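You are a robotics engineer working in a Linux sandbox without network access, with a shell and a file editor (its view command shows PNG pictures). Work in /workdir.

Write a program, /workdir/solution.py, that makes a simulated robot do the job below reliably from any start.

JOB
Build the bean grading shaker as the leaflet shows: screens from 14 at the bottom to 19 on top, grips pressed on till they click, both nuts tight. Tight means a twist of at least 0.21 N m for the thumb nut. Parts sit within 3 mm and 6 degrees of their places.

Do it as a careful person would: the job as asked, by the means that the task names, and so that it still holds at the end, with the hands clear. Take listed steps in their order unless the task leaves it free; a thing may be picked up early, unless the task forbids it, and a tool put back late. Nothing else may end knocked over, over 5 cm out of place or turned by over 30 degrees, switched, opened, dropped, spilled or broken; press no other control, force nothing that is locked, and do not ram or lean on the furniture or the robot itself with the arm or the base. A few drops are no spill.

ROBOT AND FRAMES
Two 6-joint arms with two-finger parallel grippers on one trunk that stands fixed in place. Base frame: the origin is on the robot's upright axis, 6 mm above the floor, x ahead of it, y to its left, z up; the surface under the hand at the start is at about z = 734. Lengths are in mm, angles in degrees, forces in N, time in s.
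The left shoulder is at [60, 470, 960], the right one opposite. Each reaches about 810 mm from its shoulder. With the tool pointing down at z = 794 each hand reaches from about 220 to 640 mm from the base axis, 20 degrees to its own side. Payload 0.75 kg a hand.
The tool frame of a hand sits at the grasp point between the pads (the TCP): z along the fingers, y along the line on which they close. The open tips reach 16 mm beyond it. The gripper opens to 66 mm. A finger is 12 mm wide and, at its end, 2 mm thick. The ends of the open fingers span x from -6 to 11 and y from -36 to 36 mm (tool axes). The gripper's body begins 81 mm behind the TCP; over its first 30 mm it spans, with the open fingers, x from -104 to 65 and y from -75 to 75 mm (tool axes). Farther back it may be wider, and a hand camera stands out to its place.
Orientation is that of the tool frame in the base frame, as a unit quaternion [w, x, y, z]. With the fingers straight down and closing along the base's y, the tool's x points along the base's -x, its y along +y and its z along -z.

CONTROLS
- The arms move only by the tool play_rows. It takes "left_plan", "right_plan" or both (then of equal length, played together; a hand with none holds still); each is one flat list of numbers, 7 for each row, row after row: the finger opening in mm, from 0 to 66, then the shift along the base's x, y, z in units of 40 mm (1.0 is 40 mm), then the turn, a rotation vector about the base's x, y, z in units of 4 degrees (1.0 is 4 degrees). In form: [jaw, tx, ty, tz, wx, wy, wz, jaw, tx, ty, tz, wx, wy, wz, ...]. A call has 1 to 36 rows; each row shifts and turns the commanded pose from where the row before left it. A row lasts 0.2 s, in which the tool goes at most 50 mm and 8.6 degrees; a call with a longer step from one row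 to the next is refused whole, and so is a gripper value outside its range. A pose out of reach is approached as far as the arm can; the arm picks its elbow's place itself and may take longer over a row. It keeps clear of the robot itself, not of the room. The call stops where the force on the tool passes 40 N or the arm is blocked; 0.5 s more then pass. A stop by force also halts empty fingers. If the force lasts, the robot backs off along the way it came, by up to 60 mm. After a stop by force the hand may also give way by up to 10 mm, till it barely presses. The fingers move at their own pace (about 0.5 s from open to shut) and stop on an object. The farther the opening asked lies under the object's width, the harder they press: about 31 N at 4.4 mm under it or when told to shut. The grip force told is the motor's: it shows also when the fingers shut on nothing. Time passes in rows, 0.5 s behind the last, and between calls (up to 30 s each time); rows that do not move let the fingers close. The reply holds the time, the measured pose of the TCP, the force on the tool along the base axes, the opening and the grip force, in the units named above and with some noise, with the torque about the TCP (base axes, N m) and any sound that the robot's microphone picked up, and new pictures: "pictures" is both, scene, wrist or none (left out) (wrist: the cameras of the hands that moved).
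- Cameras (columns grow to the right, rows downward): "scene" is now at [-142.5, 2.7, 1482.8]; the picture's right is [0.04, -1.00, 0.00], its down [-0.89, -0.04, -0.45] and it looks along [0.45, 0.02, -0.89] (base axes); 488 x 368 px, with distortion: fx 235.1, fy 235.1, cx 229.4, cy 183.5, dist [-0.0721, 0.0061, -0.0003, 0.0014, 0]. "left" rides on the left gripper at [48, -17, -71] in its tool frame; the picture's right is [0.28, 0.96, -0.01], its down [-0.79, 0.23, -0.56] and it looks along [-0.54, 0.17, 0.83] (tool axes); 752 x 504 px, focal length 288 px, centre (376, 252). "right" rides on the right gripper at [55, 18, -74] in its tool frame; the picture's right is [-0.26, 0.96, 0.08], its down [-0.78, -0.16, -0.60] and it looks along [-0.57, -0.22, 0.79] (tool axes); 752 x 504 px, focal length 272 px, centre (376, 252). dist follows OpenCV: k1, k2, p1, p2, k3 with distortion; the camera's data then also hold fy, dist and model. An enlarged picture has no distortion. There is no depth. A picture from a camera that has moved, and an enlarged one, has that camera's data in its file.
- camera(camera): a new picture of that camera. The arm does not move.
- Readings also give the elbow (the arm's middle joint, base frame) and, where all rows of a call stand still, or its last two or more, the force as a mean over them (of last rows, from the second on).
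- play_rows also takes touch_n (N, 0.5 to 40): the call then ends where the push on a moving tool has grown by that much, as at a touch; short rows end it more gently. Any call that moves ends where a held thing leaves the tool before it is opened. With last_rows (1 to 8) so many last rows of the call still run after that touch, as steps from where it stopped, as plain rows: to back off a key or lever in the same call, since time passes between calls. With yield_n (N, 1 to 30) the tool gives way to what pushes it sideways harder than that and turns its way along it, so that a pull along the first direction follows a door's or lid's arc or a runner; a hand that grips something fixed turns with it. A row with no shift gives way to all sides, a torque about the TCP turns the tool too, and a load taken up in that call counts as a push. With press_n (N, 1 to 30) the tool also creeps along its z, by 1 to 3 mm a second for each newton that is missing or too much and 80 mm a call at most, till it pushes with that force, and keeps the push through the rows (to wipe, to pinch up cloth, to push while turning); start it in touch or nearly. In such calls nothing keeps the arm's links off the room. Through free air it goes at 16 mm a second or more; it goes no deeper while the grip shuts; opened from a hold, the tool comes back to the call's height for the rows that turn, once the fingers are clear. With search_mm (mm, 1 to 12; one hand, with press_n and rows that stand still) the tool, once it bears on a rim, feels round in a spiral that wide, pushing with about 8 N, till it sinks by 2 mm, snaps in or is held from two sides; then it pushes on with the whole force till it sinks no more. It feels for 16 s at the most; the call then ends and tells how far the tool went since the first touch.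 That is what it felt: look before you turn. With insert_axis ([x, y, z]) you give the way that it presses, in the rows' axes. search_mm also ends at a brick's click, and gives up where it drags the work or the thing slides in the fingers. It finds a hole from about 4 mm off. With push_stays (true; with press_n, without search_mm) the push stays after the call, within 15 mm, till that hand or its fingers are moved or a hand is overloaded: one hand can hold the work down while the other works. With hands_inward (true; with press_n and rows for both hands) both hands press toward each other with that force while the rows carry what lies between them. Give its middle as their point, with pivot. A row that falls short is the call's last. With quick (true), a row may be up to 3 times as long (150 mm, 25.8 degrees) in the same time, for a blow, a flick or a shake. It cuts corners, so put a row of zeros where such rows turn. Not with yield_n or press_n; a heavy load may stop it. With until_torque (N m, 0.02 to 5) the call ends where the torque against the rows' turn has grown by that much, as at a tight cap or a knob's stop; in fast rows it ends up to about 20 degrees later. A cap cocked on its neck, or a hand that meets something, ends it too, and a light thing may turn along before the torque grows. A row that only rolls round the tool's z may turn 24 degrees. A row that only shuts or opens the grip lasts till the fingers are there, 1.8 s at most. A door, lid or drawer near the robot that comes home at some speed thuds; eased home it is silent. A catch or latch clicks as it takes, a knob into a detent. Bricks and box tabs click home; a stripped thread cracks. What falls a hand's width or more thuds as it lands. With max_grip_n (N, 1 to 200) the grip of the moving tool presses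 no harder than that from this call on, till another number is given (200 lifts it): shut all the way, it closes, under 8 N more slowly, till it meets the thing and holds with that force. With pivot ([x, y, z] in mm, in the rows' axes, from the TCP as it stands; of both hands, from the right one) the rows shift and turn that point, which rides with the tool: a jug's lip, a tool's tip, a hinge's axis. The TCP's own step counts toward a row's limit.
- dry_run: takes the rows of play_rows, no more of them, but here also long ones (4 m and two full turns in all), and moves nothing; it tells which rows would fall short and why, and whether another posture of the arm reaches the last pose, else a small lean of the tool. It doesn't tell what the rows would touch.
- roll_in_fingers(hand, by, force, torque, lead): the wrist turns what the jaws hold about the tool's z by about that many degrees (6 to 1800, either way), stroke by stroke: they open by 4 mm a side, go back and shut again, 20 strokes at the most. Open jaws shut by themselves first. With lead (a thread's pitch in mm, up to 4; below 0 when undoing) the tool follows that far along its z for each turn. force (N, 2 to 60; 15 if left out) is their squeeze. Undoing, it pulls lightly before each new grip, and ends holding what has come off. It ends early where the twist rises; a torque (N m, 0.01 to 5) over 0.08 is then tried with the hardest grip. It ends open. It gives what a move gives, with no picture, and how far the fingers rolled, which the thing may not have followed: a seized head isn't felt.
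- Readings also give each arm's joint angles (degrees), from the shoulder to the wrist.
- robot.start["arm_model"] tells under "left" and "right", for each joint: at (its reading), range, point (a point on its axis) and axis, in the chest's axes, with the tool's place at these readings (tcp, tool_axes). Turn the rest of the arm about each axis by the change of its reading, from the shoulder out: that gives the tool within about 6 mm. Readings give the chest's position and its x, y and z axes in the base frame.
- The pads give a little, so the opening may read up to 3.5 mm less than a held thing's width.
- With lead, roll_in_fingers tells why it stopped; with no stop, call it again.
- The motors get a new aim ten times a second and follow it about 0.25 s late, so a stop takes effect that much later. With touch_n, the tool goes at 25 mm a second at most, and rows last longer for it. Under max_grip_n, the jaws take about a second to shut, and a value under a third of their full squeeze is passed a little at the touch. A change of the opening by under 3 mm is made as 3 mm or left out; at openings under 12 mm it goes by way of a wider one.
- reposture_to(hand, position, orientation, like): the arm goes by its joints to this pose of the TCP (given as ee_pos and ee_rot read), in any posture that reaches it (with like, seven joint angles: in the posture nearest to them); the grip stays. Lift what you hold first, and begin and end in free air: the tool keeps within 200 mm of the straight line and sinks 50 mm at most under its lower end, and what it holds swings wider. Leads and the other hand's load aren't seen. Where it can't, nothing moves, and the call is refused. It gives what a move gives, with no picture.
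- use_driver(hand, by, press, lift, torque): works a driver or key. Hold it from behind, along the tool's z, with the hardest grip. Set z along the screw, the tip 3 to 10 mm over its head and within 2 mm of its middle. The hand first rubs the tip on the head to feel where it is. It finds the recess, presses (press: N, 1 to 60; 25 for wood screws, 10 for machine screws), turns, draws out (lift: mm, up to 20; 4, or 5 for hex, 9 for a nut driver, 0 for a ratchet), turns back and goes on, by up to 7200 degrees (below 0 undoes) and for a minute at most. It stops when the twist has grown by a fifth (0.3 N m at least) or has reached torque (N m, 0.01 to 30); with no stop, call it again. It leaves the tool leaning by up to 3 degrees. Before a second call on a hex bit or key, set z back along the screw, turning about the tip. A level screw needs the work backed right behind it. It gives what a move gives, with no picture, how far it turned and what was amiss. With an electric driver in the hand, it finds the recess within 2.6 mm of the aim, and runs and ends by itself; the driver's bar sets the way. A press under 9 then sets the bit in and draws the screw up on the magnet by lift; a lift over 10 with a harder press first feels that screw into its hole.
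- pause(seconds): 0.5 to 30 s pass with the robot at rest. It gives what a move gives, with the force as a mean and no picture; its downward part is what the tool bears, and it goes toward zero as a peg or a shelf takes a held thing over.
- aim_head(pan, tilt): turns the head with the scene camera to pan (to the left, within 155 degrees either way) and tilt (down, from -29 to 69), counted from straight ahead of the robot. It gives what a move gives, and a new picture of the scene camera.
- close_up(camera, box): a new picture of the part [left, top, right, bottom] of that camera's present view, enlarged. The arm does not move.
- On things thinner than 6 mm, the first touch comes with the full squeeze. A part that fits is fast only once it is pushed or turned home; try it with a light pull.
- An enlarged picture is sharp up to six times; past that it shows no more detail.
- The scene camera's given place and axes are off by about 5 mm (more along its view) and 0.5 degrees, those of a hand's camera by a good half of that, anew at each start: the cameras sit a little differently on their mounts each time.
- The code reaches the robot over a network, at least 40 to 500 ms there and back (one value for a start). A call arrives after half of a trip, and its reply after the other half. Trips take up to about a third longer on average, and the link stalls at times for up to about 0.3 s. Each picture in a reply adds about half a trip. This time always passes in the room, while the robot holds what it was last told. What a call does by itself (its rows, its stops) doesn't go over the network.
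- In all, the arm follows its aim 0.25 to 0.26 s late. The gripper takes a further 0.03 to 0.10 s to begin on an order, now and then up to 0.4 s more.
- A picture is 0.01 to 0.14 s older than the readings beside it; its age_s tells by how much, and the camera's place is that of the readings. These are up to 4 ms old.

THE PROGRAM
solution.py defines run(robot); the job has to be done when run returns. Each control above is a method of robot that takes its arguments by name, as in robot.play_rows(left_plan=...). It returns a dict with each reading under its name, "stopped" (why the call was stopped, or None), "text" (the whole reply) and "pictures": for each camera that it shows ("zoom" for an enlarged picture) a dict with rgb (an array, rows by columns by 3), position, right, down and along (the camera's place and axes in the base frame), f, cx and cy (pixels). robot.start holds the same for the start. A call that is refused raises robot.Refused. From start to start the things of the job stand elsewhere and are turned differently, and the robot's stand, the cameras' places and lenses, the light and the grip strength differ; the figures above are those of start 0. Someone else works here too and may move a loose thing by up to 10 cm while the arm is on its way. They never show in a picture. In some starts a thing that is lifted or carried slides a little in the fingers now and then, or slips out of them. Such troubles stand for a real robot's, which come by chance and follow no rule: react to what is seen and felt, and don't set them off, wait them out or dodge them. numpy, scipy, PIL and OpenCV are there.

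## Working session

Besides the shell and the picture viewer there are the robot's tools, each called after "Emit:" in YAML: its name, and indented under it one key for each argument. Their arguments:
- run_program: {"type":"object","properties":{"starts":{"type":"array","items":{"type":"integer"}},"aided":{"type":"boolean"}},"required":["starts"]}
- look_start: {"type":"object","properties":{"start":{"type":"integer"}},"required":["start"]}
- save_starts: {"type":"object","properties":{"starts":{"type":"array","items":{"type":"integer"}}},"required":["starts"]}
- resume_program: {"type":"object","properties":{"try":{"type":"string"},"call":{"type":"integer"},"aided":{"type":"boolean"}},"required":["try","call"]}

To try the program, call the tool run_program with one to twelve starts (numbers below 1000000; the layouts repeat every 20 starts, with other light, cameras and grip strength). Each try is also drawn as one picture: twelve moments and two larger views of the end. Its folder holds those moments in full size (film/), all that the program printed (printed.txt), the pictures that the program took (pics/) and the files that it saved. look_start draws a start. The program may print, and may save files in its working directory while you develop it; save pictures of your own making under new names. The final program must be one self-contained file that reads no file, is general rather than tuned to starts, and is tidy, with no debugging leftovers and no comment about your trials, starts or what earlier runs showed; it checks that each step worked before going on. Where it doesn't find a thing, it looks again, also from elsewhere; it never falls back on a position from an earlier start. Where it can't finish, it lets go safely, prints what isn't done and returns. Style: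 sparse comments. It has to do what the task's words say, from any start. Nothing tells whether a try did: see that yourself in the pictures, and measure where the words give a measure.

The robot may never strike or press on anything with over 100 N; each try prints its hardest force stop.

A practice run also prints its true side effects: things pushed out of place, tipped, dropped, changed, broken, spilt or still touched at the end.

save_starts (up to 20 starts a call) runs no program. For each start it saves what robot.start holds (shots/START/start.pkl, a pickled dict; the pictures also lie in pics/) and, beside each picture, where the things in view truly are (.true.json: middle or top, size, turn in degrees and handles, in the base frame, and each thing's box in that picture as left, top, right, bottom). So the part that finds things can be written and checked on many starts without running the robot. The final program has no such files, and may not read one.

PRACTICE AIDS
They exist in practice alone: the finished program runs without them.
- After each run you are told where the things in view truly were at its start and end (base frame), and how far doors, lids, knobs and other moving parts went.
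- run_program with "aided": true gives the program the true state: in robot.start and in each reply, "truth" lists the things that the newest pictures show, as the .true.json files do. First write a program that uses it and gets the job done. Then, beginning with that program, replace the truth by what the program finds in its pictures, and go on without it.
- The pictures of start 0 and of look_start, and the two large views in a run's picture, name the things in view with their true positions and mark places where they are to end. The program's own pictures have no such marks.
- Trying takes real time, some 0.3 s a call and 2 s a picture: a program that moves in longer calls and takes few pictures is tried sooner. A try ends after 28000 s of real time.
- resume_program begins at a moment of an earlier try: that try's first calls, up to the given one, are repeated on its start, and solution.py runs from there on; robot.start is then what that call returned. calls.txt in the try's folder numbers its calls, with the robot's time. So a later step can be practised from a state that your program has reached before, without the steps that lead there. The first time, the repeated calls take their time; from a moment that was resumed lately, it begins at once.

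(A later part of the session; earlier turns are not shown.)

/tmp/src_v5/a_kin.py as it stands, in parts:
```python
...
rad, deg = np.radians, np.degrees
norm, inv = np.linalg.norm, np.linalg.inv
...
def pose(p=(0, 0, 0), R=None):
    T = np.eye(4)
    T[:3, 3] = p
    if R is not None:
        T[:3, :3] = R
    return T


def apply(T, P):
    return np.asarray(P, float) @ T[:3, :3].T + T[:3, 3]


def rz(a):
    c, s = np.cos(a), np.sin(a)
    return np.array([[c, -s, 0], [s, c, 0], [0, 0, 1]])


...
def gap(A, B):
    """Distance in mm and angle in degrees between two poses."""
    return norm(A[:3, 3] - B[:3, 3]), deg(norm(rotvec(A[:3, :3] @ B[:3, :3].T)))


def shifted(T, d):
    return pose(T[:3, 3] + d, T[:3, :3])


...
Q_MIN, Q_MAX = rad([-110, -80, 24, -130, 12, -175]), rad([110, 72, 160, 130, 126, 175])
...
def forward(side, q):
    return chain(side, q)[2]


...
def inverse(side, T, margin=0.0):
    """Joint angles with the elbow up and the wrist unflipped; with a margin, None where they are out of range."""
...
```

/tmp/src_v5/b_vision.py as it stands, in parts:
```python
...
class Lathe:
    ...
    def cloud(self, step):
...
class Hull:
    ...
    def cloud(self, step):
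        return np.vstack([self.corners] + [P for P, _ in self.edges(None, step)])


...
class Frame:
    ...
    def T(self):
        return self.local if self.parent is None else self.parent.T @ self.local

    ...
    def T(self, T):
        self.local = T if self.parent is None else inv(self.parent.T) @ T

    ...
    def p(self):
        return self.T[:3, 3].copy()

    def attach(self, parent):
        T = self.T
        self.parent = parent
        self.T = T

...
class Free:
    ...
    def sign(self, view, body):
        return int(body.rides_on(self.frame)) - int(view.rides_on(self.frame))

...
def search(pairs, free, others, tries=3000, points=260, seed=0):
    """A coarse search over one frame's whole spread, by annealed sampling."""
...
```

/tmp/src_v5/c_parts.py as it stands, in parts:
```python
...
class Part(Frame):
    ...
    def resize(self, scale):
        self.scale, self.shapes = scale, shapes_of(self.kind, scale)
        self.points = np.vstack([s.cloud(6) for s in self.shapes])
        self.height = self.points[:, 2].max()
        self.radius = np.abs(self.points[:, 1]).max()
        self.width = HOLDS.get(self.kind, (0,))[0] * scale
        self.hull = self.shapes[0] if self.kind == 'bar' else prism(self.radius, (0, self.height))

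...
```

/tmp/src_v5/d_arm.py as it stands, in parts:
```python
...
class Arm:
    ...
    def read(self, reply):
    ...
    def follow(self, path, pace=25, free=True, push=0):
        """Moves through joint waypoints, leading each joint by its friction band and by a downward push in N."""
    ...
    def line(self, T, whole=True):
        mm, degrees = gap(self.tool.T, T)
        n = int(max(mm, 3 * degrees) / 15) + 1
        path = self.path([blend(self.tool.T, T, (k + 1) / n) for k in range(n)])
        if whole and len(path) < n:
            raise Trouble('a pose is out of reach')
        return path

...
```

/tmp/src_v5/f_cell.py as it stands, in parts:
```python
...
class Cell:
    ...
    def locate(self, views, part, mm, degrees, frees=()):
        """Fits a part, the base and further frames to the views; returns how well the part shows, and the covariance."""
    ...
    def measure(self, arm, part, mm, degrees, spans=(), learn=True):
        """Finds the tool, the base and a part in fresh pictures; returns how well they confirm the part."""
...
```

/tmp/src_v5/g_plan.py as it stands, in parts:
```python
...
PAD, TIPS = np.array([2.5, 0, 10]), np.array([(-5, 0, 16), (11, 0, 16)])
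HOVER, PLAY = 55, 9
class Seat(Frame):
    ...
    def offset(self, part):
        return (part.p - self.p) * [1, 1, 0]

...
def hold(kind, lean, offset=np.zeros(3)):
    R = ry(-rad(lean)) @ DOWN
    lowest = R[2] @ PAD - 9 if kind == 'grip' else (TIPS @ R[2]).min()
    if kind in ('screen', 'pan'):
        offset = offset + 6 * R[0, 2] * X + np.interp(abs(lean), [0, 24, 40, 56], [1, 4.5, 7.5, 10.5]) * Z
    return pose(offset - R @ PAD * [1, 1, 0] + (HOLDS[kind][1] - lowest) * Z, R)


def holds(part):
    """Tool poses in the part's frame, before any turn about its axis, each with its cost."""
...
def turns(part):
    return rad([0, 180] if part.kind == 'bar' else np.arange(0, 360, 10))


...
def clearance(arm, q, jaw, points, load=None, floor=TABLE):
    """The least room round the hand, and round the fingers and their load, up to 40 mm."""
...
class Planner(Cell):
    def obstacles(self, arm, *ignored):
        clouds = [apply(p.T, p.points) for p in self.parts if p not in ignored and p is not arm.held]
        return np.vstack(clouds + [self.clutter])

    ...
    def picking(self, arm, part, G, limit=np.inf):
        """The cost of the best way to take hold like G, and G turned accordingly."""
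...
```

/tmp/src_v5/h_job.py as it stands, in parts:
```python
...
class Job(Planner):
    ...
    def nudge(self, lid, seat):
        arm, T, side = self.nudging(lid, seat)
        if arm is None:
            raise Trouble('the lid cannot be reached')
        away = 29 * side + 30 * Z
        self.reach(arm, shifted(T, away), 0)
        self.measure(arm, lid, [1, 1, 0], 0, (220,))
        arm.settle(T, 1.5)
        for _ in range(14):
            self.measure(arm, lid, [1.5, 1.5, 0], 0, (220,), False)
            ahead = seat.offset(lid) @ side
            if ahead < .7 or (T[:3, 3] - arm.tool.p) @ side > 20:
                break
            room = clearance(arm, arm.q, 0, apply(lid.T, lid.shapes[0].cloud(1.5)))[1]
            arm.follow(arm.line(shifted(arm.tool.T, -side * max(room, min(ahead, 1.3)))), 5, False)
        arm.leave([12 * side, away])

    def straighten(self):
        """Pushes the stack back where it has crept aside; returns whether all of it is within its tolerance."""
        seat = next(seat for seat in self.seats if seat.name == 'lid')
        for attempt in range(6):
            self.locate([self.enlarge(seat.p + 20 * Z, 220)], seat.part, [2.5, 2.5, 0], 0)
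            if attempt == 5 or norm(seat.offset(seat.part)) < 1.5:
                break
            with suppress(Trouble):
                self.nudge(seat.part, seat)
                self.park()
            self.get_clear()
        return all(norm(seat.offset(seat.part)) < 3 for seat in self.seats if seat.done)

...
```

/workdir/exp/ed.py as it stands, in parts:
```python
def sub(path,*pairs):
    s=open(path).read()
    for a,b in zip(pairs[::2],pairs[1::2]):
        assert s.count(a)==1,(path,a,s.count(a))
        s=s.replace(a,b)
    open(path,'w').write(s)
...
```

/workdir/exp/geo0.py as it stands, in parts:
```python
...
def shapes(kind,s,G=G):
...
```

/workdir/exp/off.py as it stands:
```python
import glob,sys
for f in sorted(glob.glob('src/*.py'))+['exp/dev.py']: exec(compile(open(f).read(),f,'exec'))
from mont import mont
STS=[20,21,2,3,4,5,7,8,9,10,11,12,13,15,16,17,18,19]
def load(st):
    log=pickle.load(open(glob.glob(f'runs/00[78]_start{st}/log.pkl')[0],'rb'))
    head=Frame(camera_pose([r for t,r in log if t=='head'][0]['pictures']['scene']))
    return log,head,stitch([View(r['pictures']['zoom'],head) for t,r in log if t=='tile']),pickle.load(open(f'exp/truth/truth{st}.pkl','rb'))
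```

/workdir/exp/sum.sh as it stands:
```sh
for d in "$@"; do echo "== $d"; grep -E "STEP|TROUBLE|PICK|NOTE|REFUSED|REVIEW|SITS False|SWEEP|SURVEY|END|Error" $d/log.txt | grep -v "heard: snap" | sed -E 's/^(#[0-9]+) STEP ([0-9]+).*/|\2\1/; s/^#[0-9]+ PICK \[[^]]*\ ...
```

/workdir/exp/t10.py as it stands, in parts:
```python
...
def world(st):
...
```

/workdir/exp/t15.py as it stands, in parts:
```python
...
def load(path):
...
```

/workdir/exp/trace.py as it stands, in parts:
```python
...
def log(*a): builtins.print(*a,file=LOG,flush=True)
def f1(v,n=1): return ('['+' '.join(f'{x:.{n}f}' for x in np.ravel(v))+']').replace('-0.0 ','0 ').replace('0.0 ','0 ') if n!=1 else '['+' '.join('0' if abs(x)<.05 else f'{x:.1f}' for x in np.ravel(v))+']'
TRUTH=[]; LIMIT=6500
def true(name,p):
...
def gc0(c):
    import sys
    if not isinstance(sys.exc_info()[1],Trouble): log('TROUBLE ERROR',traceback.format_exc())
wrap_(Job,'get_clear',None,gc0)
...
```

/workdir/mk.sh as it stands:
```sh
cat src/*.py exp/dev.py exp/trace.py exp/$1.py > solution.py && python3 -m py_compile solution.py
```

View /workdir/runs/026_start35/end.jpg

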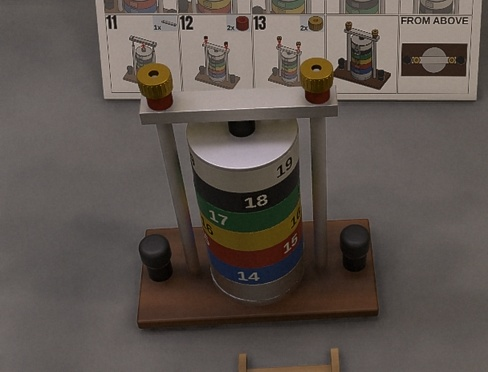

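```bash
cd /workdir && grep -E " push |see|nudge" runs/026_start35/log.txt | sed -E 's/see ([0-9.]+) tool .* base (\[[^]]*\]) SEAT (\[[^]]*\]).*/base \2 lid \3/; s/\]\[[^]]*\] F/] F/; s/ t6.*//' | awk -F'[# ]' '($2<958 || $2>1288)' | paste - - | cut -c1-130 | awk 'NR%2==0 || /nudge/' | head -60
```

```text
#774 NOTE nudge [2 1]~[1.8 1.8] ('l', '-50', '[0.5 0.9]')	#777 base [0.1 0] lid [1.5 1.6 0]
#780 base [-0.1 0] lid [1.8 1.6 0]	#781  push 0 miss [0.1 -0.2 -2.1] F [19 -6 -2]
#786 base [0 0] lid [2.0 1.5 0]	#787  push 0 miss [0.3 0.6 0.1] F [10 -3 -3]
#792 base [0 0] lid [2.1 1.5 0]	#793  push 0 miss [0.7 1.1 0] F [12 -4 -3]
#798 base [0.1 0] lid [2.0 1.5 0]	#799  push 0 miss [0.7 1.1 0] F [13 -3 -1]
#804 base [0 0] lid [2.0 1.4 0]	#805  push 0 miss [0.7 1.1 0] F [11 -3 -3]
#810 base [0 0] lid [2.0 1.4 0]	#811  push 0 miss [0.7 1.1 0] F [10 -3 -1]
#816 base [0 0] lid [1.9 1.3 0]	#817  push 0 miss [0.7 1.1 0] F [11 -5 -2]
#824 NOTE nudge [2 0]~[2.2 1.7] ('l', '-50', '[0.6 0.8]')	#827 base [0.3 0.1] lid [1.9 1.7 0]
#834 base [0.1 0] lid [1.9 1.6 0]	#835  push 0 miss [0.1 0.3 -0.8] F [19 -7 -1]
#840 base [0 0] lid [1.9 1.6 0]	#841  push 0 miss [0.9 0.9 -0.2] F [19 -6 -1]
#846 base [0 0] lid [1.8 1.5 0]	#847  push 0 miss [0.8 1.0 0] F [19 -6 -1]
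#852 base [0 0] lid [1.8 1.5 0]	#853  push 0 miss [0.7 1.0 0] F [20 -6 -1]
#858 base [0 0] lid [1.8 1.4 0]	#859  push 0 miss [0.8 1.0 0] F [20 -6 -2]
#864 base [0 0] lid [1.7 1.4 0]	#865  push 0 miss [0.8 0.9 0] F [19 -6 -1]
#870 base [0 0] lid [1.6 1.4 0]	#871  push 0 miss [0.8 1.0 0] F [19 -7 -2]
#875 NOTE nudge [1 0]~[2.0 1.6] ('l', '-50', '[0.6 0.8]')	#878 base [0.3 0.1] lid [1.8 1.5 0]
#882 base [0 0] lid [1.8 1.3 0]	#883  push 0 miss [0.7 0 0.7] F [20 -6 -2]
#888 base [0 0] lid [1.8 1.5 0]	#889  push 0 miss [0 0.8 0] F [16 -5 -2]
#894 base [0 0] lid [1.6 0.9 0]	#895  push 0 miss [0.8 1.0 0.1] F [19 -6 -2]
#900 base [0 0] lid [1.6 0.9 0]	#901  push 0 miss [0.1 1.1 0] F [16 -6 -2]
#906 base [0 0] lid [1.3 0.3 0]	#907  push 0 miss [0.6 0.8 0] F [20 -5 -1]
#912 base [0.1 0] lid [1.3 0.3 0]	#913  push 0 miss [0.5 0.8 0] F [20 -6 -1]
#918 base [0.1 0] lid [1.2 0.2 0]	#919  push 0 miss [0.5 0.6 0] F [19 -6 -2]
#926 NOTE nudge [1 -1]~[1.5 0.3] ('l', '-50', '[0.8 0.7]')	#929 base [0.4 0.1] lid [0.9 0.2 0]
#935 base [0 0] lid [1.0 0.2 0]	#936  push 0 miss [0.3 0 -0.1] F [12 -4 -3]
#941 base [0 0] lid [0.9 0.1 0]	#942  push 0 miss [0.6 0.5 0] F [12 -3 -2]
#947 base [0 0] lid [0.9 0.1 0]	#948  push 0 miss [0.5 0.5 0] F [12 -4 -3]
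#953 base [0 0] lid [0.9 0.1 0]	#1289 NOTE nudge [1 -1]~[2.3 -1.2] ('r', '-50', '[0.7 -0.7]')
#1298  push 0 miss [-0.1 0.5 1.3] F [22 15 0]	#1300 base [0 0] lid [2.0 -1.2 0]
#1304  push 0 miss [0.4 -0.1 0] F [16 11 -2]	#1306 base [0 0] lid [1.8 -1.3 0]
#1310  push 0 miss [0 -0.4 1.1] F [18 14 0]	#1312 base [0 0] lid [1.1 -0.4 0]
#1316  push 0 miss [0.8 -0.7 0] F [14 10 -2]	#1318 base [0 0] lid [1.1 -0.4 0]
#1322  push 0 miss [0.7 -0.7 0] F [14 10 -2]	#1324 base [0 0] lid [1.0 -0.4 0]
#1328  push 0 miss [0.7 -0.7 0.1] F [14 10 -2]	#1330 base [0 0] lid [1.0 -0.4 0]
#1334  push 0 miss [-0.4 0 1.4] F [22 16 -0]	#1336 base [0 0] lid [0.9 -0.2 0]
```

```bash
cd /workdir && cat > exp/t28.py <<'E'
__name__='x'
exec(open('exp/t10.py').read())
c=world(12)
print([(p.name,f1(p.p[:2],0)) for p in c.parts], f1(c.base.T[:2,0],2))
part=min([p for p in c.parts if p.kind=='buffer'],key=lambda p:abs(p.p[1]+20))
for a in c.arms:
    rows=[]
    for (cost,G) in holds(part):
        for t in turns(part):
            H=pose(R=rz(t))@G; T=part.T@H
            q=inverse(a.side,T,None); q2=inverse(a.side,shifted(T,HOVER*Z),None)
            if gap(forward(a.side,q),T)[0]>.5: continue
            over=max(deg(np.max(np.maximum(Q_MIN-q,q-Q_MAX))),deg(np.max(np.maximum(Q_MIN-q2,q2-Q_MAX))))
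            cl=clearance(a,q,part.width+PLAY,c.obstacles(a,part))
            cl0=clearance(a,q,part.width+PLAY,c.clutter)
            rows.append((over,min(cl),f'{a.side} lean {deg(np.arccos(-G[2,2]))*np.sign(-G[2,0]):.0f} t {deg(t):.0f} over {over:.1f} q {f1(deg(q),0)} clear {f1(cl,0)} {f1(cl0,0)}'))
    for r in sorted(rows)[:5]: print(r[2])
    print('--')
    for r in sorted([r for r in rows if r[1]>0])[:5]: print(r[2])
E
OPENBLAS_NUM_THREADS=1 python3 exp/t28.py; python3 - <<'E'
import pickle,glob
d=pickle.load(open(glob.glob('/workdir/shots/*/start.pkl')[0],'rb'))
for j in d['arm_model']['left']['joints'] if 'joints' in d['arm_model']['left'] else []: print(j['range'],end=' ')
print(list(d['arm_model']['left']))
E
```

```text
[('catch pan', '[374 108]'), ('screen 14', '[606 162]'), ('screen 15', '[583 -350]'), ('screen 16', '[496 124]'), ('screen 17', '[653 -103]'), ('screen 18', '[435 250]'), ('screen 19', '[655 -236]'), ('base', '[505 -60]'), ('lid', '[466 -293]'), ('clamp bar', '[391 -38]'), ('grip', '[337 281]'), ('grip', '[514 -444]'), ('buffer', '[541 -213]'), ('buffer', '[597 -20]'), ('thumb nut', '[529 353]'), ('thumb nut', '[706 -400]')] [0.22 -0.97]
left lean 48 t 320 over -4.1 q [-43 68 47 7 18 -9] clear [-5 1] [14 40]
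left lean -48 t 130 over -4.0 q [-40 68 47 -24 18 -151] clear [-12 0] [2 40]
left lean 52 t 330 over -4.0 q [-46 68 49 46 17 -54] clear [-9 -2] [6 40]
left lean -64 t 150 over -3.8 q [-47 68 58 121 17 51] clear [-45 -9] [-45 40]
left lean 48 t 310 over -3.7 q [-40 68 46 -22 20 27] clear [-7 2] [14 40]
--
left lean 48 t 290 over 4.5 q [-35 76 29 -41 40 59] clear [0 6] [14 40]
left lean 44 t 290 over 12.8 q [-36 84 11 -30 50 47] clear [4 8] [21 40]
right lean 44 t 30 over -8.6 q [43 63 55 -26 21 33] clear [-8 5] [21 40]
right lean 56 t 60 over -8.6 q [34 63 61 84 22 -99] clear [-23 -6] [-0 40]
right lean 52 t 60 over -8.6 q [34 63 59 67 22 -82] clear [-28 -4] [7 40]
right lean 56 t 20 over -8.6 q [46 63 61 -84 22 99] clear [-8 -2] [-0 40]
right lean 52 t 20 over -8.6 q [46 63 59 -67 22 82] clear [-6 1] [7 40]
--
right lean 32 t 20 over 1.7 q [44 74 27 -16 50 31] clear [1 13] [40 40]
['at', 'range', 'point', 'axis', 'slides', 'tcp', 'tool_axes']
```

```bash
cd /workdir && grep -n -A22 "def freeing" /tmp/src_v4/g_plan.py | head -30; grep -A24 "def slide_shaker" /tmp/src_v4/h_job.py; cat > exp/t29.py <<'E'
__name__='x'
exec(open('exp/t10.py').read())
c=world(12)
for seat in c.seats[:11]:
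    part=[p for p in c.parts if p.name==seat.name and p.parent is None][0]; part.attach(c.base); part.T=seat.T; seat.part=part
part=min([p for p in c.parts if p.kind=='buffer'],key=lambda p:abs(p.p[1]+20))
B=c.base.T
for d,a in [((0,-20,0),0),((0,-30,0),0),((0,-45,0),0),((0,45,0),0),((-20,-30,0),0),((-30,-30,0),0),((-40,0,0),0),((-10,-40,0),0),((-10,0,0),20),((-10,0,0),-20)]:
    c.base.T=shifted(B,d)@pose(R=rz(rad(a)))
    print(d,a,[round(min(c.picking(arm,part,G)[0] for _,G in holds(part)),1) for arm in c.arms])
E
OPENBLAS_NUM_THREADS=1 python3 exp/t29.py;  python3 - <<'E'
import pickle,glob
d=pickle.load(open(glob.glob('/workdir/shots/*/start.pkl')[0],'rb'))
print(d['arm_model']['left']['range'],d['arm_model']['left']['at'],d['left_joint angles'])
E
```

```text
(0, -20, 0) 0 [inf, inf]
(0, -30, 0) 0 [inf, inf]
(0, -45, 0) 0 [inf, inf]
(0, 45, 0) 0 [inf, inf]
(-20, -30, 0) 0 [inf, inf]
(-30, -30, 0) 0 [inf, inf]
(-40, 0, 0) 0 [inf, inf]
(-10, -40, 0) 0 [inf, inf]
(-10, 0, 0) 20 [inf, inf]
(-10, 0, 0) -20 [inf, inf]
[[-175.0, 175.0], [-104.0, 70.0], [0.0, 0.0], [2.0, 178.0], [-175.0, 175.0], [-105.0, 126.0], [-175.0, 175.0]] [33.37, 6.46, 0.0, 82.04, -0.01, 92.23, 33.22] [33.4, 6.5, 0.0, 82.0, 0.0, 92.2, 33.2]
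```

```bash
cd /workdir && cat > exp/t29.py <<'E'
__name__='x'
exec(open('exp/t10.py').read())
c=world(12)
buf=min([p for p in c.parts if p.kind=='buffer'],key=lambda p:abs(p.p[1]+20))
def best(points,rolls=(0,),jaw=None):
    out=[]
    for a in c.arms:
        rows=[]
        for lean in [*range(28,66,4),*range(-64,-26,4)]:
          for roll in rolls:
            G=hold('buffer',lean); G=G@pose(PAD)@pose(R=rz(rad(roll)))@pose(-PAD)
            for t in rad(np.arange(0,360,5)):
                T=buf.T@pose(R=rz(t))@G
                q=inverse(a.side,T,None)
                if gap(forward(a.side,q),T)[0]>.5 or deg(q[1])>68.5 or deg(q[4])<10: continue
                cl=clearance(a,q,buf.width+PLAY if jaw is None else jaw,points)
                rows.append((min(cl[0],2.2*cl[1]),f'{a.side} lean {lean} roll {roll} t {deg(t):.0f} q {f1(deg(q),0)} {f1(cl,0)}'))
        out.append(max(rows)[1])
    return out
print('base only',best(np.vstack([c.clutter,apply(c.base.T,c.base.points)])))
for k,seat in enumerate(c.seats[:12]):
    if k in (0,2,7,11): print(k,best(c.obstacles(c.arms[0],buf)))
    part=[p for p in c.parts if p.name==seat.name and p.parent is None and p is not buf][0]; part.attach(c.base); part.T=seat.T; seat.part=part
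print(best(c.obstacles(c.arms[0],buf)))
for r in (15,30,45,60): print(best(c.obstacles(c.arms[0],buf),(-r,r)))
E
OPENBLAS_NUM_THREADS=1 python3 exp/t29.py
```

```text
base only ['left lean 48 roll 0 t 315 q [-42 68 47 -9 18 10] [-4 2]', 'right lean 40 roll 0 t 15 q [45 68 42 -32 39 50] [-3 10]']
0 ['left lean 48 roll 0 t 315 q [-42 68 47 -9 18 10] [-4 2]', 'right lean 40 roll 0 t 15 q [45 68 42 -32 39 50] [-3 10]']
2 ['left lean 48 roll 0 t 310 q [-40 68 46 -22 20 27] [-7 2]', 'right lean 40 roll 0 t 15 q [45 68 42 -32 39 50] [-3 10]']
7 ['left lean 52 roll 0 t 305 q [-39 68 49 -47 18 55] [-9 1]', 'right lean 64 roll 0 t 10 q [50 68 57 -94 35 115] [-20 -10]']
11 ['left lean 52 roll 0 t 305 q [-39 68 49 -47 18 55] [-9 1]', 'right lean 64 roll 0 t 10 q [50 68 57 -94 35 115] [-20 -10]']
['left lean 52 roll 0 t 305 q [-39 68 49 -47 18 55] [-9 1]', 'right lean 64 roll 0 t 10 q [50 68 57 -94 35 115] [-20 -10]']
['left lean 60 roll -15 t 305 q [-38 68 55 -96 15 90] [-7 3]', 'right lean 56 roll 15 t 65 q [32 65 58 79 27 -82] [-17 -10]']
['left lean -52 roll -30 t 125 q [-39 68 50 -49 17 -152] [-8 7]', 'right lean 60 roll -30 t 45 q [38 61 69 151 12 175] [-19 -10]']
['left lean -52 roll 45 t 125 q [-39 68 49 -49 17 -77] [-7 -2]', 'right lean 48 roll 45 t 70 q [32 68 47 52 36 -28] [-12 -8]']
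['left lean -52 roll 60 t 125 q [-38 68 49 -49 18 -62] [-7 -3]', 'right lean 52 roll 60 t 70 q [31 67 51 62 34 -24] [-11 -4]']
```

Emit:
look_start:
  start: 12

```text
time: 0.0
left_ee_pos: [328.4, 133.2, 1050.5]
left_ee_rot: [-0.005, 0.0, 1.0, 0.006]
left_ft_force: [-0.2, -0.2, 0.1]
left_moment: [0.03, -0.03, 0.02]
left_gripper_width: 66.0
left_finger_force: 0.0
left_joint angles: [51.4, 14.8, 0.0, 72.2, 0.0, 93.9, 51.4]
left_elbow: [144.0, 365.1, 1234.9]
right_ee_pos: [321.6, -149.0, 1032.6]
right_ee_rot: [-0.004, 0.0, 1.0, -0.003]
right_ft_force: [-0.4, 0.1, -0.5]
right_moment: [0.04, -0.01, -0.01]
right_gripper_width: 66.0
right_finger_force: 0.0
right_joint angles: [50.8, 11.1, 0.0, 80.9, 0.1, 88.6, 50.7]
right_elbow: [134.0, -380.1, 1242.8]
chest position: [0.1, 0.0, 960.1]
chest axes: [[1.0, 0.0, 0.0], [0.0, 1.0, 0.0], [0.0, 0.0, 1.0]]
head pan, tilt: [0.9, 41.4]
pictures: runs/027_start12/pics/000_scene.png, runs/027_start12/pics/000_right.png, runs/027_start12/pics/000_left.png
```

```bash
cd /workdir && cat > exp/t30.py <<'E'
__name__='x'
exec(open('exp/t10.py').read())
c=world(12)
im=c.ov.rgb[...,::-1].copy()
print(im.shape)
cv2.imwrite('/tmp/v.jpg',cv2.resize(im,None,fx=.8,fy=.8,interpolation=cv2.INTER_AREA))
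E
OPENBLAS_NUM_THREADS=1 python3 exp/t30.py
```

```text
(650, 1338, 3)
```

View /tmp/v.jpg

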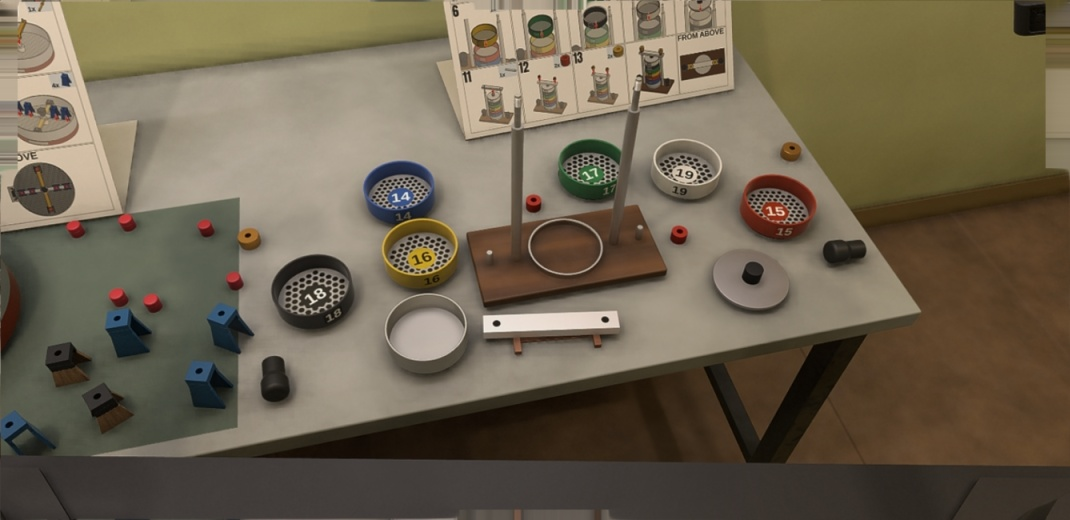

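```bash
cd /workdir && python3 - <<'E'
exec(open('exp/ed.py').read())
sub('src/h_job.py',"""        for _ in range(14):
            self.measure(arm, lid, [1.5, 1.5, 0], 0, (220,), False)
            ahead = seat.offset(lid) @ side
            if ahead < .7 or (T[:3, 3] - arm.tool.p) @ side > 20:
                break
            room = clearance(arm, arm.q, 0, apply(lid.T, lid.shapes[0].cloud(1.5)))[1]
            arm.follow(arm.line(shifted(arm.tool.T, -side * max(room, min(ahead, 1.3)))), 5, False)
""","""        asked = 0
        for _ in range(12):
            self.measure(arm, lid, [1.5, 1.5, 0], 0, (220,), False)
            gone = (T[:3, 3] - arm.tool.p) @ side
            if seat.offset(lid) @ side < .9 or gone > 20 or asked > gone + 4:
                break
            room = clearance(arm, arm.q, 0, apply(lid.T, lid.shapes[0].cloud(1.5)))[1]
            asked = max(asked + 1, gone + room)
            arm.follow(arm.line(shifted(T, -asked * side)), 5, False)
""")
sub('src/h_job.py',"if attempt == 5 or norm(seat.offset(seat.part)) < 1.5:","if attempt == 4 or norm(seat.offset(seat.part)) < 1.8:")
sub('src/h_job.py',"""        for attempt in range(6):
            self.locate([self.enl""","""        for attempt in range(5):
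            self.locate([self.enl""")
sub('exp/trace.py',"LIMIT=6500","LIMIT=11000")
sub('exp/trace.py',"if not isinstance(sys.exc_info()[1],Trouble):","if sys.exc_info()[1] and not isinstance(sys.exc_info()[1],Trouble):")
E
sh mk.sh full
```

```text
(no output)
```

Emit:
run_program:
  starts: [27,33,36,37,38,39,40,41,42,46,49,54]
  aided: true

```text
start 27: the simulator could not run this start; take another

start 33: the program ran to its end; ended at 2094 s after 1050 calls; force stops 0; side effects: none; picture: runs/028_start33/film.png
truly, at the start (base frame, mm): catch pan middle [316.0, 133.0, 763.0], turned -94.0 degrees; blue grading screen middle [503.0, 130.0, 763.0], turned -88.0 degrees; red grading screen middle [530.0, -398.0, 763.0], turned -176.0 degrees; yellow grading screen middle [640.0, 134.0, 763.0], turned 106.0 degrees; green grading screen middle [614.0, -130.0, 763.0], turned -58.0 degrees; black grading screen middle [403.0, 277.0, 763.0], turned -105.0 degrees; white grading screen middle [574.0, -253.0, 763.0], turned -67.0 degrees; shaker lid middle [379.0, -314.0, 761.0], turned -80.0 degrees; clamp bar middle [309.0, -98.0, 757.0], turned 97.0 degrees; rubber buffer middle [554.0, 343.0, 754.0], turned -18.0 degrees; rubber buffer middle [687.0, -315.0, 754.0], turned 119.0 degrees; thumb nut middle [638.0, 236.0, 754.0], turned -90.0 degrees; shaker grip middle [259.0, 237.0, 761.0], turned 175.0 degrees; thumb nut middle [609.0, -361.0, 754.0], turned -165.0 degrees; shaker grip middle [473.0, -255.0, 761.0], turned 176.0 degrees; shaker base middle [446.0, -71.0, 888.0], turned -84.0 degrees
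truly, at the end (base frame, mm): catch pan middle [428.0, -69.0, 782.0], turned -137.0 degrees; blue grading screen middle [428.0, -70.0, 809.0], turned 11.0 degrees; red grading screen middle [427.0, -70.0, 837.0], turned 97.0 degrees; yellow grading screen middle [427.0, -70.0, 864.0], turned 157.0 degrees; green grading screen middle [428.0, -69.0, 892.0], turned -85.0 degrees; black grading screen middle [429.0, -70.0, 919.0], turned 164.0 degrees; white grading screen middle [428.0, -69.0, 946.0], turned -130.0 degrees; shaker lid middle [428.0, -68.0, 972.0], turned -167.0 degrees; clamp bar middle [428.0, -68.0, 995.0], turned -75.0 degrees; rubber buffer middle [410.0, -4.0, 1010.0], turned -121.0 degrees; rubber buffer middle [446.0, -133.0, 1010.0], turned 113.0 degrees; thumb nut middle [410.0, -5.0, 1026.0], turned -125.0 degrees; shaker grip middle [400.0, 29.0, 788.0], turned 106.0 degrees; thumb nut middle [445.0, -133.0, 1026.0], turned 135.0 degrees; shaker grip middle [455.0, -167.0, 788.0], turned -131.0 degrees; stirring paddle middle [396.0, 449.0, 771.0], turned -40.0 degrees
The shaker is built.

start 36: the simulator could not run this start; take another

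start 37: the simulator could not run this start; take another

start 38: the simulator could not run this start; take another

start 39: the program did not end by itself; ended at 134 s after 47 calls; force stops 0; side effects: sc grip1 is still touched; picture: runs/028_start39/film.png
truly, at the start (base frame, mm): catch pan middle [312.0, -286.0, 755.0], turned 91.0 degrees; blue grading screen middle [513.0, 146.0, 755.0], turned -97.0 degrees; red grading screen middle [511.0, -365.0, 755.0], turned -87.0 degrees; yellow grading screen middle [618.0, 41.0, 755.0], turned -100.0 degrees; green grading screen middle [596.0, -144.0, 755.0], turned -106.0 degrees; black grading screen middle [584.0, 276.0, 755.0], turned -101.0 degrees; white grading screen middle [551.0, -261.0, 755.0], turned -104.0 degrees; shaker lid middle [408.0, 238.0, 753.0], turned 2.0 degrees; clamp bar middle [370.0, 13.0, 753.0], turned 83.0 degrees; rubber buffer middle [565.0, -77.0, 746.0], turned -154.0 degrees; rubber buffer middle [370.0, -417.0, 746.0], turned -61.0 degrees; thumb nut middle [617.0, 146.0, 746.0], turned 46.0 degrees; shaker grip middle [464.0, 358.0, 753.0], turned -111.0 degrees; thumb nut middle [641.0, -286.0, 746.0], turned 116.0 degrees; shaker grip middle [422.0, -355.0, 753.0], turned 15.0 degrees; wooden ribs middle [352.0, -2.0, 743.0], turned -96.0 degrees
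truly, at the end (base frame, mm): catch pan middle [312.0, -286.0, 755.0], turned 91.0 degrees; blue grading screen middle [513.0, 146.0, 755.0], turned -97.0 degrees; red grading screen middle [511.0, -365.0, 755.0], turned -87.0 degrees; yellow grading screen middle [618.0, 41.0, 755.0], turned -100.0 degrees; green grading screen middle [596.0, -144.0, 755.0], turned -106.0 degrees; black grading screen middle [584.0, 276.0, 755.0], turned -101.0 degrees; white grading screen middle [551.0, -261.0, 755.0], turned -104.0 degrees; shaker lid middle [408.0, 238.0, 753.0], turned 2.0 degrees; clamp bar middle [370.0, 13.0, 753.0], turned 83.0 degrees; rubber buffer middle [565.0, -77.0, 746.0], turned -154.0 degrees; rubber buffer middle [370.0, -417.0, 746.0], turned -61.0 degrees; thumb nut middle [617.0, 146.0, 746.0], turned 46.0 degrees; shaker grip middle [455.0, 295.0, 850.0], turned 124.0 degrees; thumb nut middle [641.0, -286.0, 746.0], turned 116.0 degrees; shaker grip middle [422.0, -355.0, 753.0], turned 15.0 degrees; stirring paddle middle [403.0, 394.0, 764.0], turned -85.0 degrees

start 40: the program did not end by itself; ended at 115 s after 37 calls; force stops 0; side effects: none; picture: runs/028_start40/film.png
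truly, at the start (base frame, mm): catch pan middle [294.0, -318.0, 752.0], turned -164.0 degrees; blue grading screen middle [619.0, 103.0, 752.0], turned -118.0 degrees; red grading screen middle [392.0, -402.0, 752.0], turned -101.0 degrees; yellow grading screen middle [597.0, -71.0, 752.0], turned -127.0 degrees; green grading screen middle [574.0, -216.0, 752.0], turned -89.0 degrees; black grading screen middle [487.0, 224.0, 752.0], turned -119.0 degrees; white grading screen middle [543.0, -340.0, 752.0], turned -98.0 degrees; shaker lid middle [402.0, 89.0, 750.0], turned -110.0 degrees; clamp bar middle [362.0, -72.0, 749.0], turned -104.0 degrees; rubber buffer middle [490.0, 97.0, 742.0], turned -22.0 degrees; thumb nut middle [609.0, 256.0, 742.0], turned -86.0 degrees; shaker grip middle [392.0, 248.0, 749.0], turned -11.0 degrees; thumb nut middle [556.0, -497.0, 742.0], turned -180.0 degrees; shaker grip middle [409.0, -496.0, 749.0], turned -127.0 degrees; shaker base middle [453.0, -108.0, 878.0], turned -100.0 degrees; wooden ribs middle [359.0, -69.0, 738.0], turned -97.0 degrees
truly, at the end (base frame, mm): catch pan middle [294.0, -318.0, 752.0], turned -164.0 degrees; blue grading screen middle [619.0, 103.0, 752.0], turned -118.0 degrees; red grading screen middle [392.0, -402.0, 752.0], turned -101.0 degrees; yellow grading screen middle [597.0, -71.0, 752.0], turned -127.0 degrees; green grading screen middle [574.0, -216.0, 752.0], turned -89.0 degrees; black grading screen middle [487.0, 224.0, 752.0], turned -119.0 degrees; white grading screen middle [543.0, -340.0, 752.0], turned -98.0 degrees; shaker lid middle [402.0, 89.0, 750.0], turned -110.0 degrees; clamp bar middle [362.0, -72.0, 749.0], turned -104.0 degrees; rubber buffer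 middle [490.0, 97.0, 742.0], turned -22.0 degrees; rubber buffer middle [604.0, -433.0, 742.0], turned 111.0 degrees; thumb nut middle [609.0, 256.0, 742.0], turned -86.0 degrees; shaker grip middle [392.0, 248.0, 749.0], turned -11.0 degrees; thumb nut middle [556.0, -497.0, 742.0], turned -180.0 degrees; shaker grip middle [409.0, -496.0, 749.0], turned -127.0 degrees; sweeper brush middle [412.0, 391.0, 755.0], turned -133.0 degrees

start 41: the simulator could not run this start; take another

start 42: the simulator could not run this start; take another

start 46: the program ran to its end; ended at 2388 s after 1024 calls; force stops 0; side effects: none; picture: runs/028_start46/film.png
truly, at the start (base frame, mm): catch pan middle [354.0, 181.0, 754.0], turned -87.0 degrees; blue grading screen middle [520.0, 198.0, 754.0], turned -97.0 degrees; red grading screen middle [480.0, -324.0, 754.0], turned -91.0 degrees; yellow grading screen middle [686.0, 172.0, 754.0], turned 14.0 degrees; green grading screen middle [624.0, -55.0, 754.0], turned -10.0 degrees; black grading screen middle [486.0, 314.0, 754.0], turned -90.0 degrees; white grading screen middle [597.0, -232.0, 754.0], turned -63.0 degrees; shaker lid middle [380.0, -193.0, 752.0], turned -70.0 degrees; clamp bar middle [347.0, 1.0, 751.0], turned -90.0 degrees; rubber buffer middle [370.0, 304.0, 744.0], turned -146.0 degrees; rubber buffer middle [391.0, -355.0, 744.0], turned -35.0 degrees; thumb nut middle [496.0, 426.0, 744.0], turned 31.0 degrees; shaker grip middle [376.0, 364.0, 751.0], turned -109.0 degrees; thumb nut middle [462.0, -233.0, 744.0], turned -90.0 degrees; shaker grip middle [344.0, -313.0, 761.0], turned -70.0 degrees; stirring paddle middle [407.0, 457.0, 761.0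], turned -45.0 degrees
truly, at the end (base frame, mm): catch pan middle [459.0, -1.0, 773.0], turned -16.0 degrees; blue grading screen middle [458.0, -2.0, 800.0], turned -79.0 degrees; red grading screen middle [458.0, -1.0, 827.0], turned 121.0 degrees; yellow grading screen middle [458.0, -1.0, 855.0], turned 45.0 degrees; green grading screen middle [459.0, -1.0, 882.0], turned -58.0 degrees; black grading screen middle [459.0, -1.0, 910.0], turned 33.0 degrees; white grading screen middle [458.0, 0.0, 937.0], turned -125.0 degrees; shaker lid middle [458.0, -1.0, 962.0], turned -13.0 degrees; clamp bar middle [458.0, -2.0, 986.0], turned -90.0 degrees; rubber buffer middle [457.0, 65.0, 1001.0], turned 95.0 degrees; rubber buffer middle [458.0, -67.0, 1001.0], turned -117.0 degrees; thumb nut middle [457.0, 66.0, 1016.0], turned -70.0 degrees; shaker grip middle [457.0, 101.0, 779.0], turned 102.0 degrees; thumb nut middle [459.0, -67.0, 1016.0], turned -163.0 degrees; shaker grip middle [459.0, -103.0, 779.0], turned -91.0 degrees; stirring paddle middle [344.0, 521.0, 761.0], turned -85.0 degrees
The shaker is built.

start 49: the program ran to its end; ended at 2384 s after 1270 calls; force stops 0; side effects: none; picture: runs/028_start49/film.png
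truly, at the start (base frame, mm): catch pan middle [322.0, 143.0, 756.0], turned -81.0 degrees; blue grading screen middle [457.0, 129.0, 756.0], turned -79.0 degrees; red grading screen middle [524.0, -374.0, 756.0], turned -86.0 degrees; yellow grading screen middle [692.0, 177.0, 756.0], turned -107.0 degrees; green grading screen middle [623.0, -85.0, 756.0], turned -174.0 degrees; black grading screen middle [424.0, 279.0, 756.0], turned -93.0 degrees; white grading screen middle [677.0, -239.0, 756.0], turned -69.0 degrees; shaker lid middle [400.0, -295.0, 754.0], turned -90.0 degrees; clamp bar middle [355.0, -103.0, 752.0], turned -73.0 degrees; rubber buffer middle [498.0, 305.0, 746.0], turned -167.0 degrees; rubber buffer middle [582.0, -275.0, 746.0], turned 113.0 degrees; thumb nut middle [571.0, 275.0, 746.0], turned -48.0 degrees; shaker grip middle [285.0, 247.0, 753.0], turned 92.0 degrees; thumb nut middle [684.0, -327.0, 746.0], turned 32.0 degrees; shaker grip middle [518.0, -276.0, 753.0], turned -84.0 degrees; stirring paddle middle [265.0, 331.0, 763.0], turned -127.0 degrees
truly, at the end (base frame, mm): catch pan middle [489.0, -47.0, 774.0], turned -131.0 degrees; blue grading screen middle [489.0, -47.0, 801.0], turned -91.0 degrees; red grading screen middle [488.0, -46.0, 828.0], turned 176.0 degrees; yellow grading screen middle [488.0, -46.0, 855.0], turned -66.0 degrees; green grading screen middle [488.0, -46.0, 881.0], turned 130.0 degrees; black grading screen middle [487.0, -46.0, 908.0], turned -171.0 degrees; white grading screen middle [487.0, -47.0, 935.0], turned -64.0 degrees; shaker lid middle [487.0, -48.0, 960.0], turned -172.0 degrees; clamp bar middle [490.0, -49.0, 983.0], turned -71.0 degrees; rubber buffer middle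 [467.0, 12.0, 997.0], turned 80.0 degrees; rubber buffer middle [511.0, -110.0, 997.0], turned 94.0 degrees; thumb nut middle [468.0, 13.0, 1013.0], turned 95.0 degrees; shaker grip middle [456.0, 46.0, 780.0], turned 110.0 degrees; thumb nut middle [511.0, -110.0, 1013.0], turned -121.0 degrees; shaker grip middle [522.0, -142.0, 780.0], turned -98.0 degrees; stirring paddle middle [351.0, 433.0, 763.0], turned -85.0 degrees
All parts are on, but the stack could not be straightened.

start 54: the program ran to its end; ended at 2115 s after 1054 calls; force stops 0; side effects: none; picture: runs/028_start54/film.png
truly, at the start (base frame, mm): catch pan middle [386.0, -129.0, 765.0], turned -101.0 degrees; blue grading screen middle [562.0, 313.0, 765.0], turned -76.0 degrees; red grading screen middle [485.0, -215.0, 765.0], turned -85.0 degrees; yellow grading screen middle [582.0, 168.0, 765.0], turned 147.0 degrees; green grading screen middle [589.0, 15.0, 765.0], turned -72.0 degrees; black grading screen middle [436.0, 440.0, 765.0], turned -94.0 degrees; white grading screen middle [597.0, -103.0, 765.0], turned -89.0 degrees; shaker lid middle [316.0, 264.0, 763.0], turned -76.0 degrees; clamp bar middle [310.0, 45.0, 761.0], turned -64.0 degrees; rubber buffer middle [632.0, 437.0, 755.0], turned 78.0 degrees; rubber buffer middle [647.0, -180.0, 755.0], turned 96.0 degrees; thumb nut middle [513.0, 418.0, 755.0], turned -70.0 degrees; shaker grip middle [312.0, 404.0, 762.0], turned 53.0 degrees; thumb nut middle [681.0, -158.0, 755.0], turned -76.0 degrees; shaker grip middle [358.0, -271.0, 762.0], turned -137.0 degrees; wooden ribs middle [326.0, 78.0, 751.0], turned -84.0 degrees
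truly, at the end (base frame, mm): catch pan middle [445.0, 96.0, 784.0], turned -38.0 degrees; blue grading screen middle [445.0, 96.0, 811.0], turned -51.0 degrees; red grading screen middle [445.0, 96.0, 839.0], turned -176.0 degrees; yellow grading screen middle [445.0, 97.0, 867.0], turned -108.0 degrees; green grading screen middle [445.0, 98.0, 895.0], turned -115.0 degrees; black grading screen middle [444.0, 98.0, 923.0], turned -177.0 degrees; white grading screen middle [444.0, 98.0, 951.0], turned -116.0 degrees; shaker lid middle [445.0, 98.0, 976.0], turned 76.0 degrees; clamp bar middle [445.0, 97.0, 1000.0], turned 92.0 degrees; rubber buffer middle [441.0, 164.0, 1015.0], turned 38.0 degrees; rubber buffer middle [447.0, 29.0, 1015.0], turned 89.0 degrees; thumb nut middle [441.0, 164.0, 1031.0], turned 135.0 degrees; shaker grip middle [440.0, 200.0, 790.0], turned 84.0 degrees; thumb nut middle [447.0, 29.0, 1031.0], turned -120.0 degrees; shaker grip middle [449.0, -7.0, 790.0], turned -68.0 degrees; stirring paddle middle [273.0, 500.0, 772.0], turned -137.0 degrees
The shaker is built.
```

```bash
cd /workdir; free -m | head -2; ls -d runs/028*; for s in 39 40; do tail -3 runs/028_start$s/printed.txt; tail -2 runs/028_start$s/calls.txt | cut -c1-200; tail -2 runs/028_start$s/log.txt; done; sh exp/sum.sh runs/028_start{33,46,49,54}
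```

```text
               total        used        free      shared  buff/cache   available
Mem:            3984         358        3086          13         778        3626
runs/028_start27
runs/028_start33
runs/028_start36
runs/028_start37
runs/028_start38
runs/028_start39
runs/028_start40
runs/028_start41
runs/028_start42
runs/028_start46
runs/028_start49
runs/028_start54
46 124.4 s camera
47 134.2 s play_rows
#44  shut 27.7 29.9
#46 see 0.81 tool [-0.7 -0.4 -0.5][0 -0.1 0.2] part [2.0 -1.0 -0.7][2.4 -1.1 1.3] base [0.1 0] 
36 109.7 s camera
37 115.1 s play_rows
#37 STEP 0 grip (t115 w233 pics 20 base [455.3 -108.2])
#37 PICK [417 245] l -48
== runs/028_start33
#37 SURVEY 16 scale 1.0157 [6, 7] |0#37 l 56 |1#81 r 64 #85 TROUBLE the grip is not where it was <pick<bring<mount<run<run #94 SITS False [] [506 -297 761] yaw -30.0 tilt 84 #94 REVIEW gone ['grip'] new [('grip', '[512 -280 751]', 84)] base [-0.6 0.3 0] r 64 |2#140 r 48 |3#182 l 56 |4#220 r -44 |5#258 l 56 #268 ['stopped in row 5 (left hand): the held thing left the tool; the commanded pose is now the measured one'] [0.0, [5 #268 TROUBLE stopped in row 5 (left hand): the held thing left the tool; the comman <play<follow<leave<pick<bring #278 SITS False [] [637 128 763] yaw 102.0 tilt 0 #278 REVIEW gone ['screen 16'] new [('screen 16', '[632 124 738]', 0)] base [-0.2 -0.9 0] l 56 |6#318 r 40 |7#366 l 56 |8#405 r 24 |9#444 r 24 |10#481 r -32 #544 NOTE straight True [1 0]~[1.0 0.7] |11#544 l 44 |12#585 r -32 |13#630 l 44 #659 SWEEP r 40 10 #873 REVIEW gone [] new [] base [-16.9 2.4 0] #874 NOTE straight True [0 0]~[0.9 0.9] |14#874 r 24 #904 SWEEP r 16 16 #1048 REVIEW gone [] new [] base [-1.2 -0.1 0] #1049 NOTE straight True [0 0]~[1.0 0.9] #1049 END 15 (t2089 w4494) 
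== runs/028_start46
#35 SURVEY 16 scale 1.0127 [6, 6] |0#35 l 56 |1#101 r 44 |2#147 l -40 #189 REVIEW gone [] new [] base [1.2 -0.1 0] |3#189 l -40 #226 REVIEW gone [] new [] base [1.4 -0.1 0] |4#226 r -44 |5#268 l 44 |6#310 r 40 |7#351 l -40 |8#390 r -40 |9#431 r -40 |10#468 r -44 #511 NOTE straight True [-1 2]~[0 1.6] |11#511 l 32 |12#549 r 32 |13#586 l 32 #614 SWEEP l 24 12 #817 REVIEW gone [] new [] base [1.2 0.4 0] #818 NOTE straight True [0 2]~[-0.1 1.1] |14#818 r 32 #846 SWEEP r 32 13 #1001 NOTE nudge [1 2]~[1.4 1.4] ('l', '-50', '[0.7 0.7]') #1023 NOTE straight True [0 1]~[0.3 0.5] #1023 END 15 (t2386 w5578) 
== runs/028_start49
#37 SURVEY 16 scale 0.9921 [6, 7] |0#37 l 52 #41 TROUBLE the grip is not where it was <pick<bring<mount<run<run #50 SITS False [] [322 143 756] yaw -81.0 tilt 0 #50 REVIEW gone ['grip'] new [('grip', '[339 346 750]', 84)] base [0.3 0 0] l 96 l -44 |1#125 r -88 r 48 |2#190 r -40 |3#282 l 56 |4#323 r -40 |5#363 l 60 |6#408 r 40 |7#450 l 56 |8#486 r 32 |9#524 r 32 |10#563 r 44 #609 NOTE straight True [1 1]~[1.3 1.0] |11#609 l 44 |12#652 r 32 |13#690 l 44 #733 SWEEP l 48 10 #960 REVIEW gone [] new [] base [10.5 11.0 0] #961 NOTE nudge [-1 6]~[-0.4 5.1] ('l', '-50', '[0.4 0.9]') #1000 NOTE nudge [-3 2]~[-2.2 1.8] ('r', '36', '[-0.8 0.6]') #1030 NOTE straight False [-2 1]~[-0.6 1.0] |14#1030 r 40 #1060 SWEEP r 40 12 #1269 NOTE straight False [-3 1]~[-1.3 0.5] #1269 END 15 (t2380 w5175) 
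== runs/028_start54
#37 SURVEY 16 scale 1.0337 [7, 6] |0#37 l -44 |1#111 r 56 |2#159 l -40 |3#213 l 0 |4#250 r 56 |5#300 l -40 |6#364 r 60 |7#403 l 24 |8#438 r 56 |9#477 l -24 |10#518 l -24 #559 NOTE straight True [-1 1]~[0 0.9] |11#559 l -24 |12#598 r 44 |13#639 l 24 #678 SWEEP l 0 16 #804 NOTE nudge [-1 1]~[0.8 1.8] ('l', '-50', '[0.6 0.8]') #823 NOTE straight True [-1 1]~[0.5 1.7] |14#823 r 48 #852 SWEEP l 40 11 #1052 REVIEW gone [] new [] base [-1.6 -0.7 0] #1053 NOTE straight True [0 1]~[1.1 1.4] #1053 END 15 (t2109 w4816) 
```

```bash
cd /workdir && cat > exp/nut2.py <<'E'
import sys,re
import numpy as np
for d in sys.argv[1:]:
    L=open(d+'/log.txt').read().split('\n'); on=False; out=''
    for l in L:
        if 'SWEEP' in l: on=True; b=np.zeros(2); out+='\n'+d[-2:]+' '+l+' :'
        if 'REVIEW' in l or 'NOTE' in l and ('nudge' in l or 'straight' in l): on=False
        if not on: continue
        m=re.search(r'see .* base \[(\S+) (\S+)\]',l)
        if m:
            s=np.array([float(m[1]),float(m[2])])
            if np.hypot(*s)>.5: out+=f'({s[0]:.1f},{s[1]:.1f})'
        m=re.search(r'stroke (\d+) (\w+) \[(.*?)\] (\S+) \[(.*?)\]',l)
        if m:
            ch=[float(x) for x in m[3].split()]
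            out+=' '+('T' if m[2]=='TEST' else 'L' if m[1]=='1' else 'p')+(''.join('0' if x==0 else f'{x*10:+.0f}' for x in ch) if any(ch) else '')+(f'/{m[4]}' if abs(float(m[4]))>.2 else '')
    print(out)
E
python3 exp/nut2.py runs/028_start{33,46,49,54}
```

```text
33 #659 SWEEP r 40 10 : L L L L L L L L L L L L L L L L L p p p p/0.22 p p p/0.21 p+6/0.22 T+3+3-3-3/0.31 T+30-60/0.33
33 #904 SWEEP r 16 16 : L L L L L L L L L L L-3 p p00-3 T p p/0.41 T-60+60/0.43 T0-60+6/0.41

46 #614 SWEEP l 24 12 : L L L L L L L L L L L-3 L L L p p p0-3 T p p00-3 T p00-3 T/0.37 p+6 T+30-6+3/0.33 T+30-6+3/0.32
46 #846 SWEEP r 32 13 : L-3 L L L L L L L L L L L L p p p p p/0.37 T-3+60-3/0.43 T0-6+3+3/0.32

49 #733 SWEEP l 48 10 : L L L/-0.22 L-3 L L L/-0.27 L L/-0.23 L L L L/-0.21 L L L L/-0.29 p p p p(0.5,0.1) p p p p p-3/0.32 T-4-3+3+4/0.44 T-3+3+4-4/0.31
49 #1060 SWEEP r 40 12 : L L L L L L L L-4 L L/-0.24 L L L L p00-4 T p p p p p-3 T p p/0.40 T+4-4-3+3/0.38 T-4-3+3+4/0.34

54 #678 SWEEP l 0 16 : L L L L-3 L-3 L L L L L p p p/0.34 T0-30+3/0.50(-0.9,0.2) T-3-3+60/0.38
54 #852 SWEEP l 40 11 : L L L-3 L-3 L L L L L-3 L-3 L L-3 p-3 T-3000 p-3 T p p p p p p/0.49 T-30+30/0.50 T-3-3+60/0.37
```

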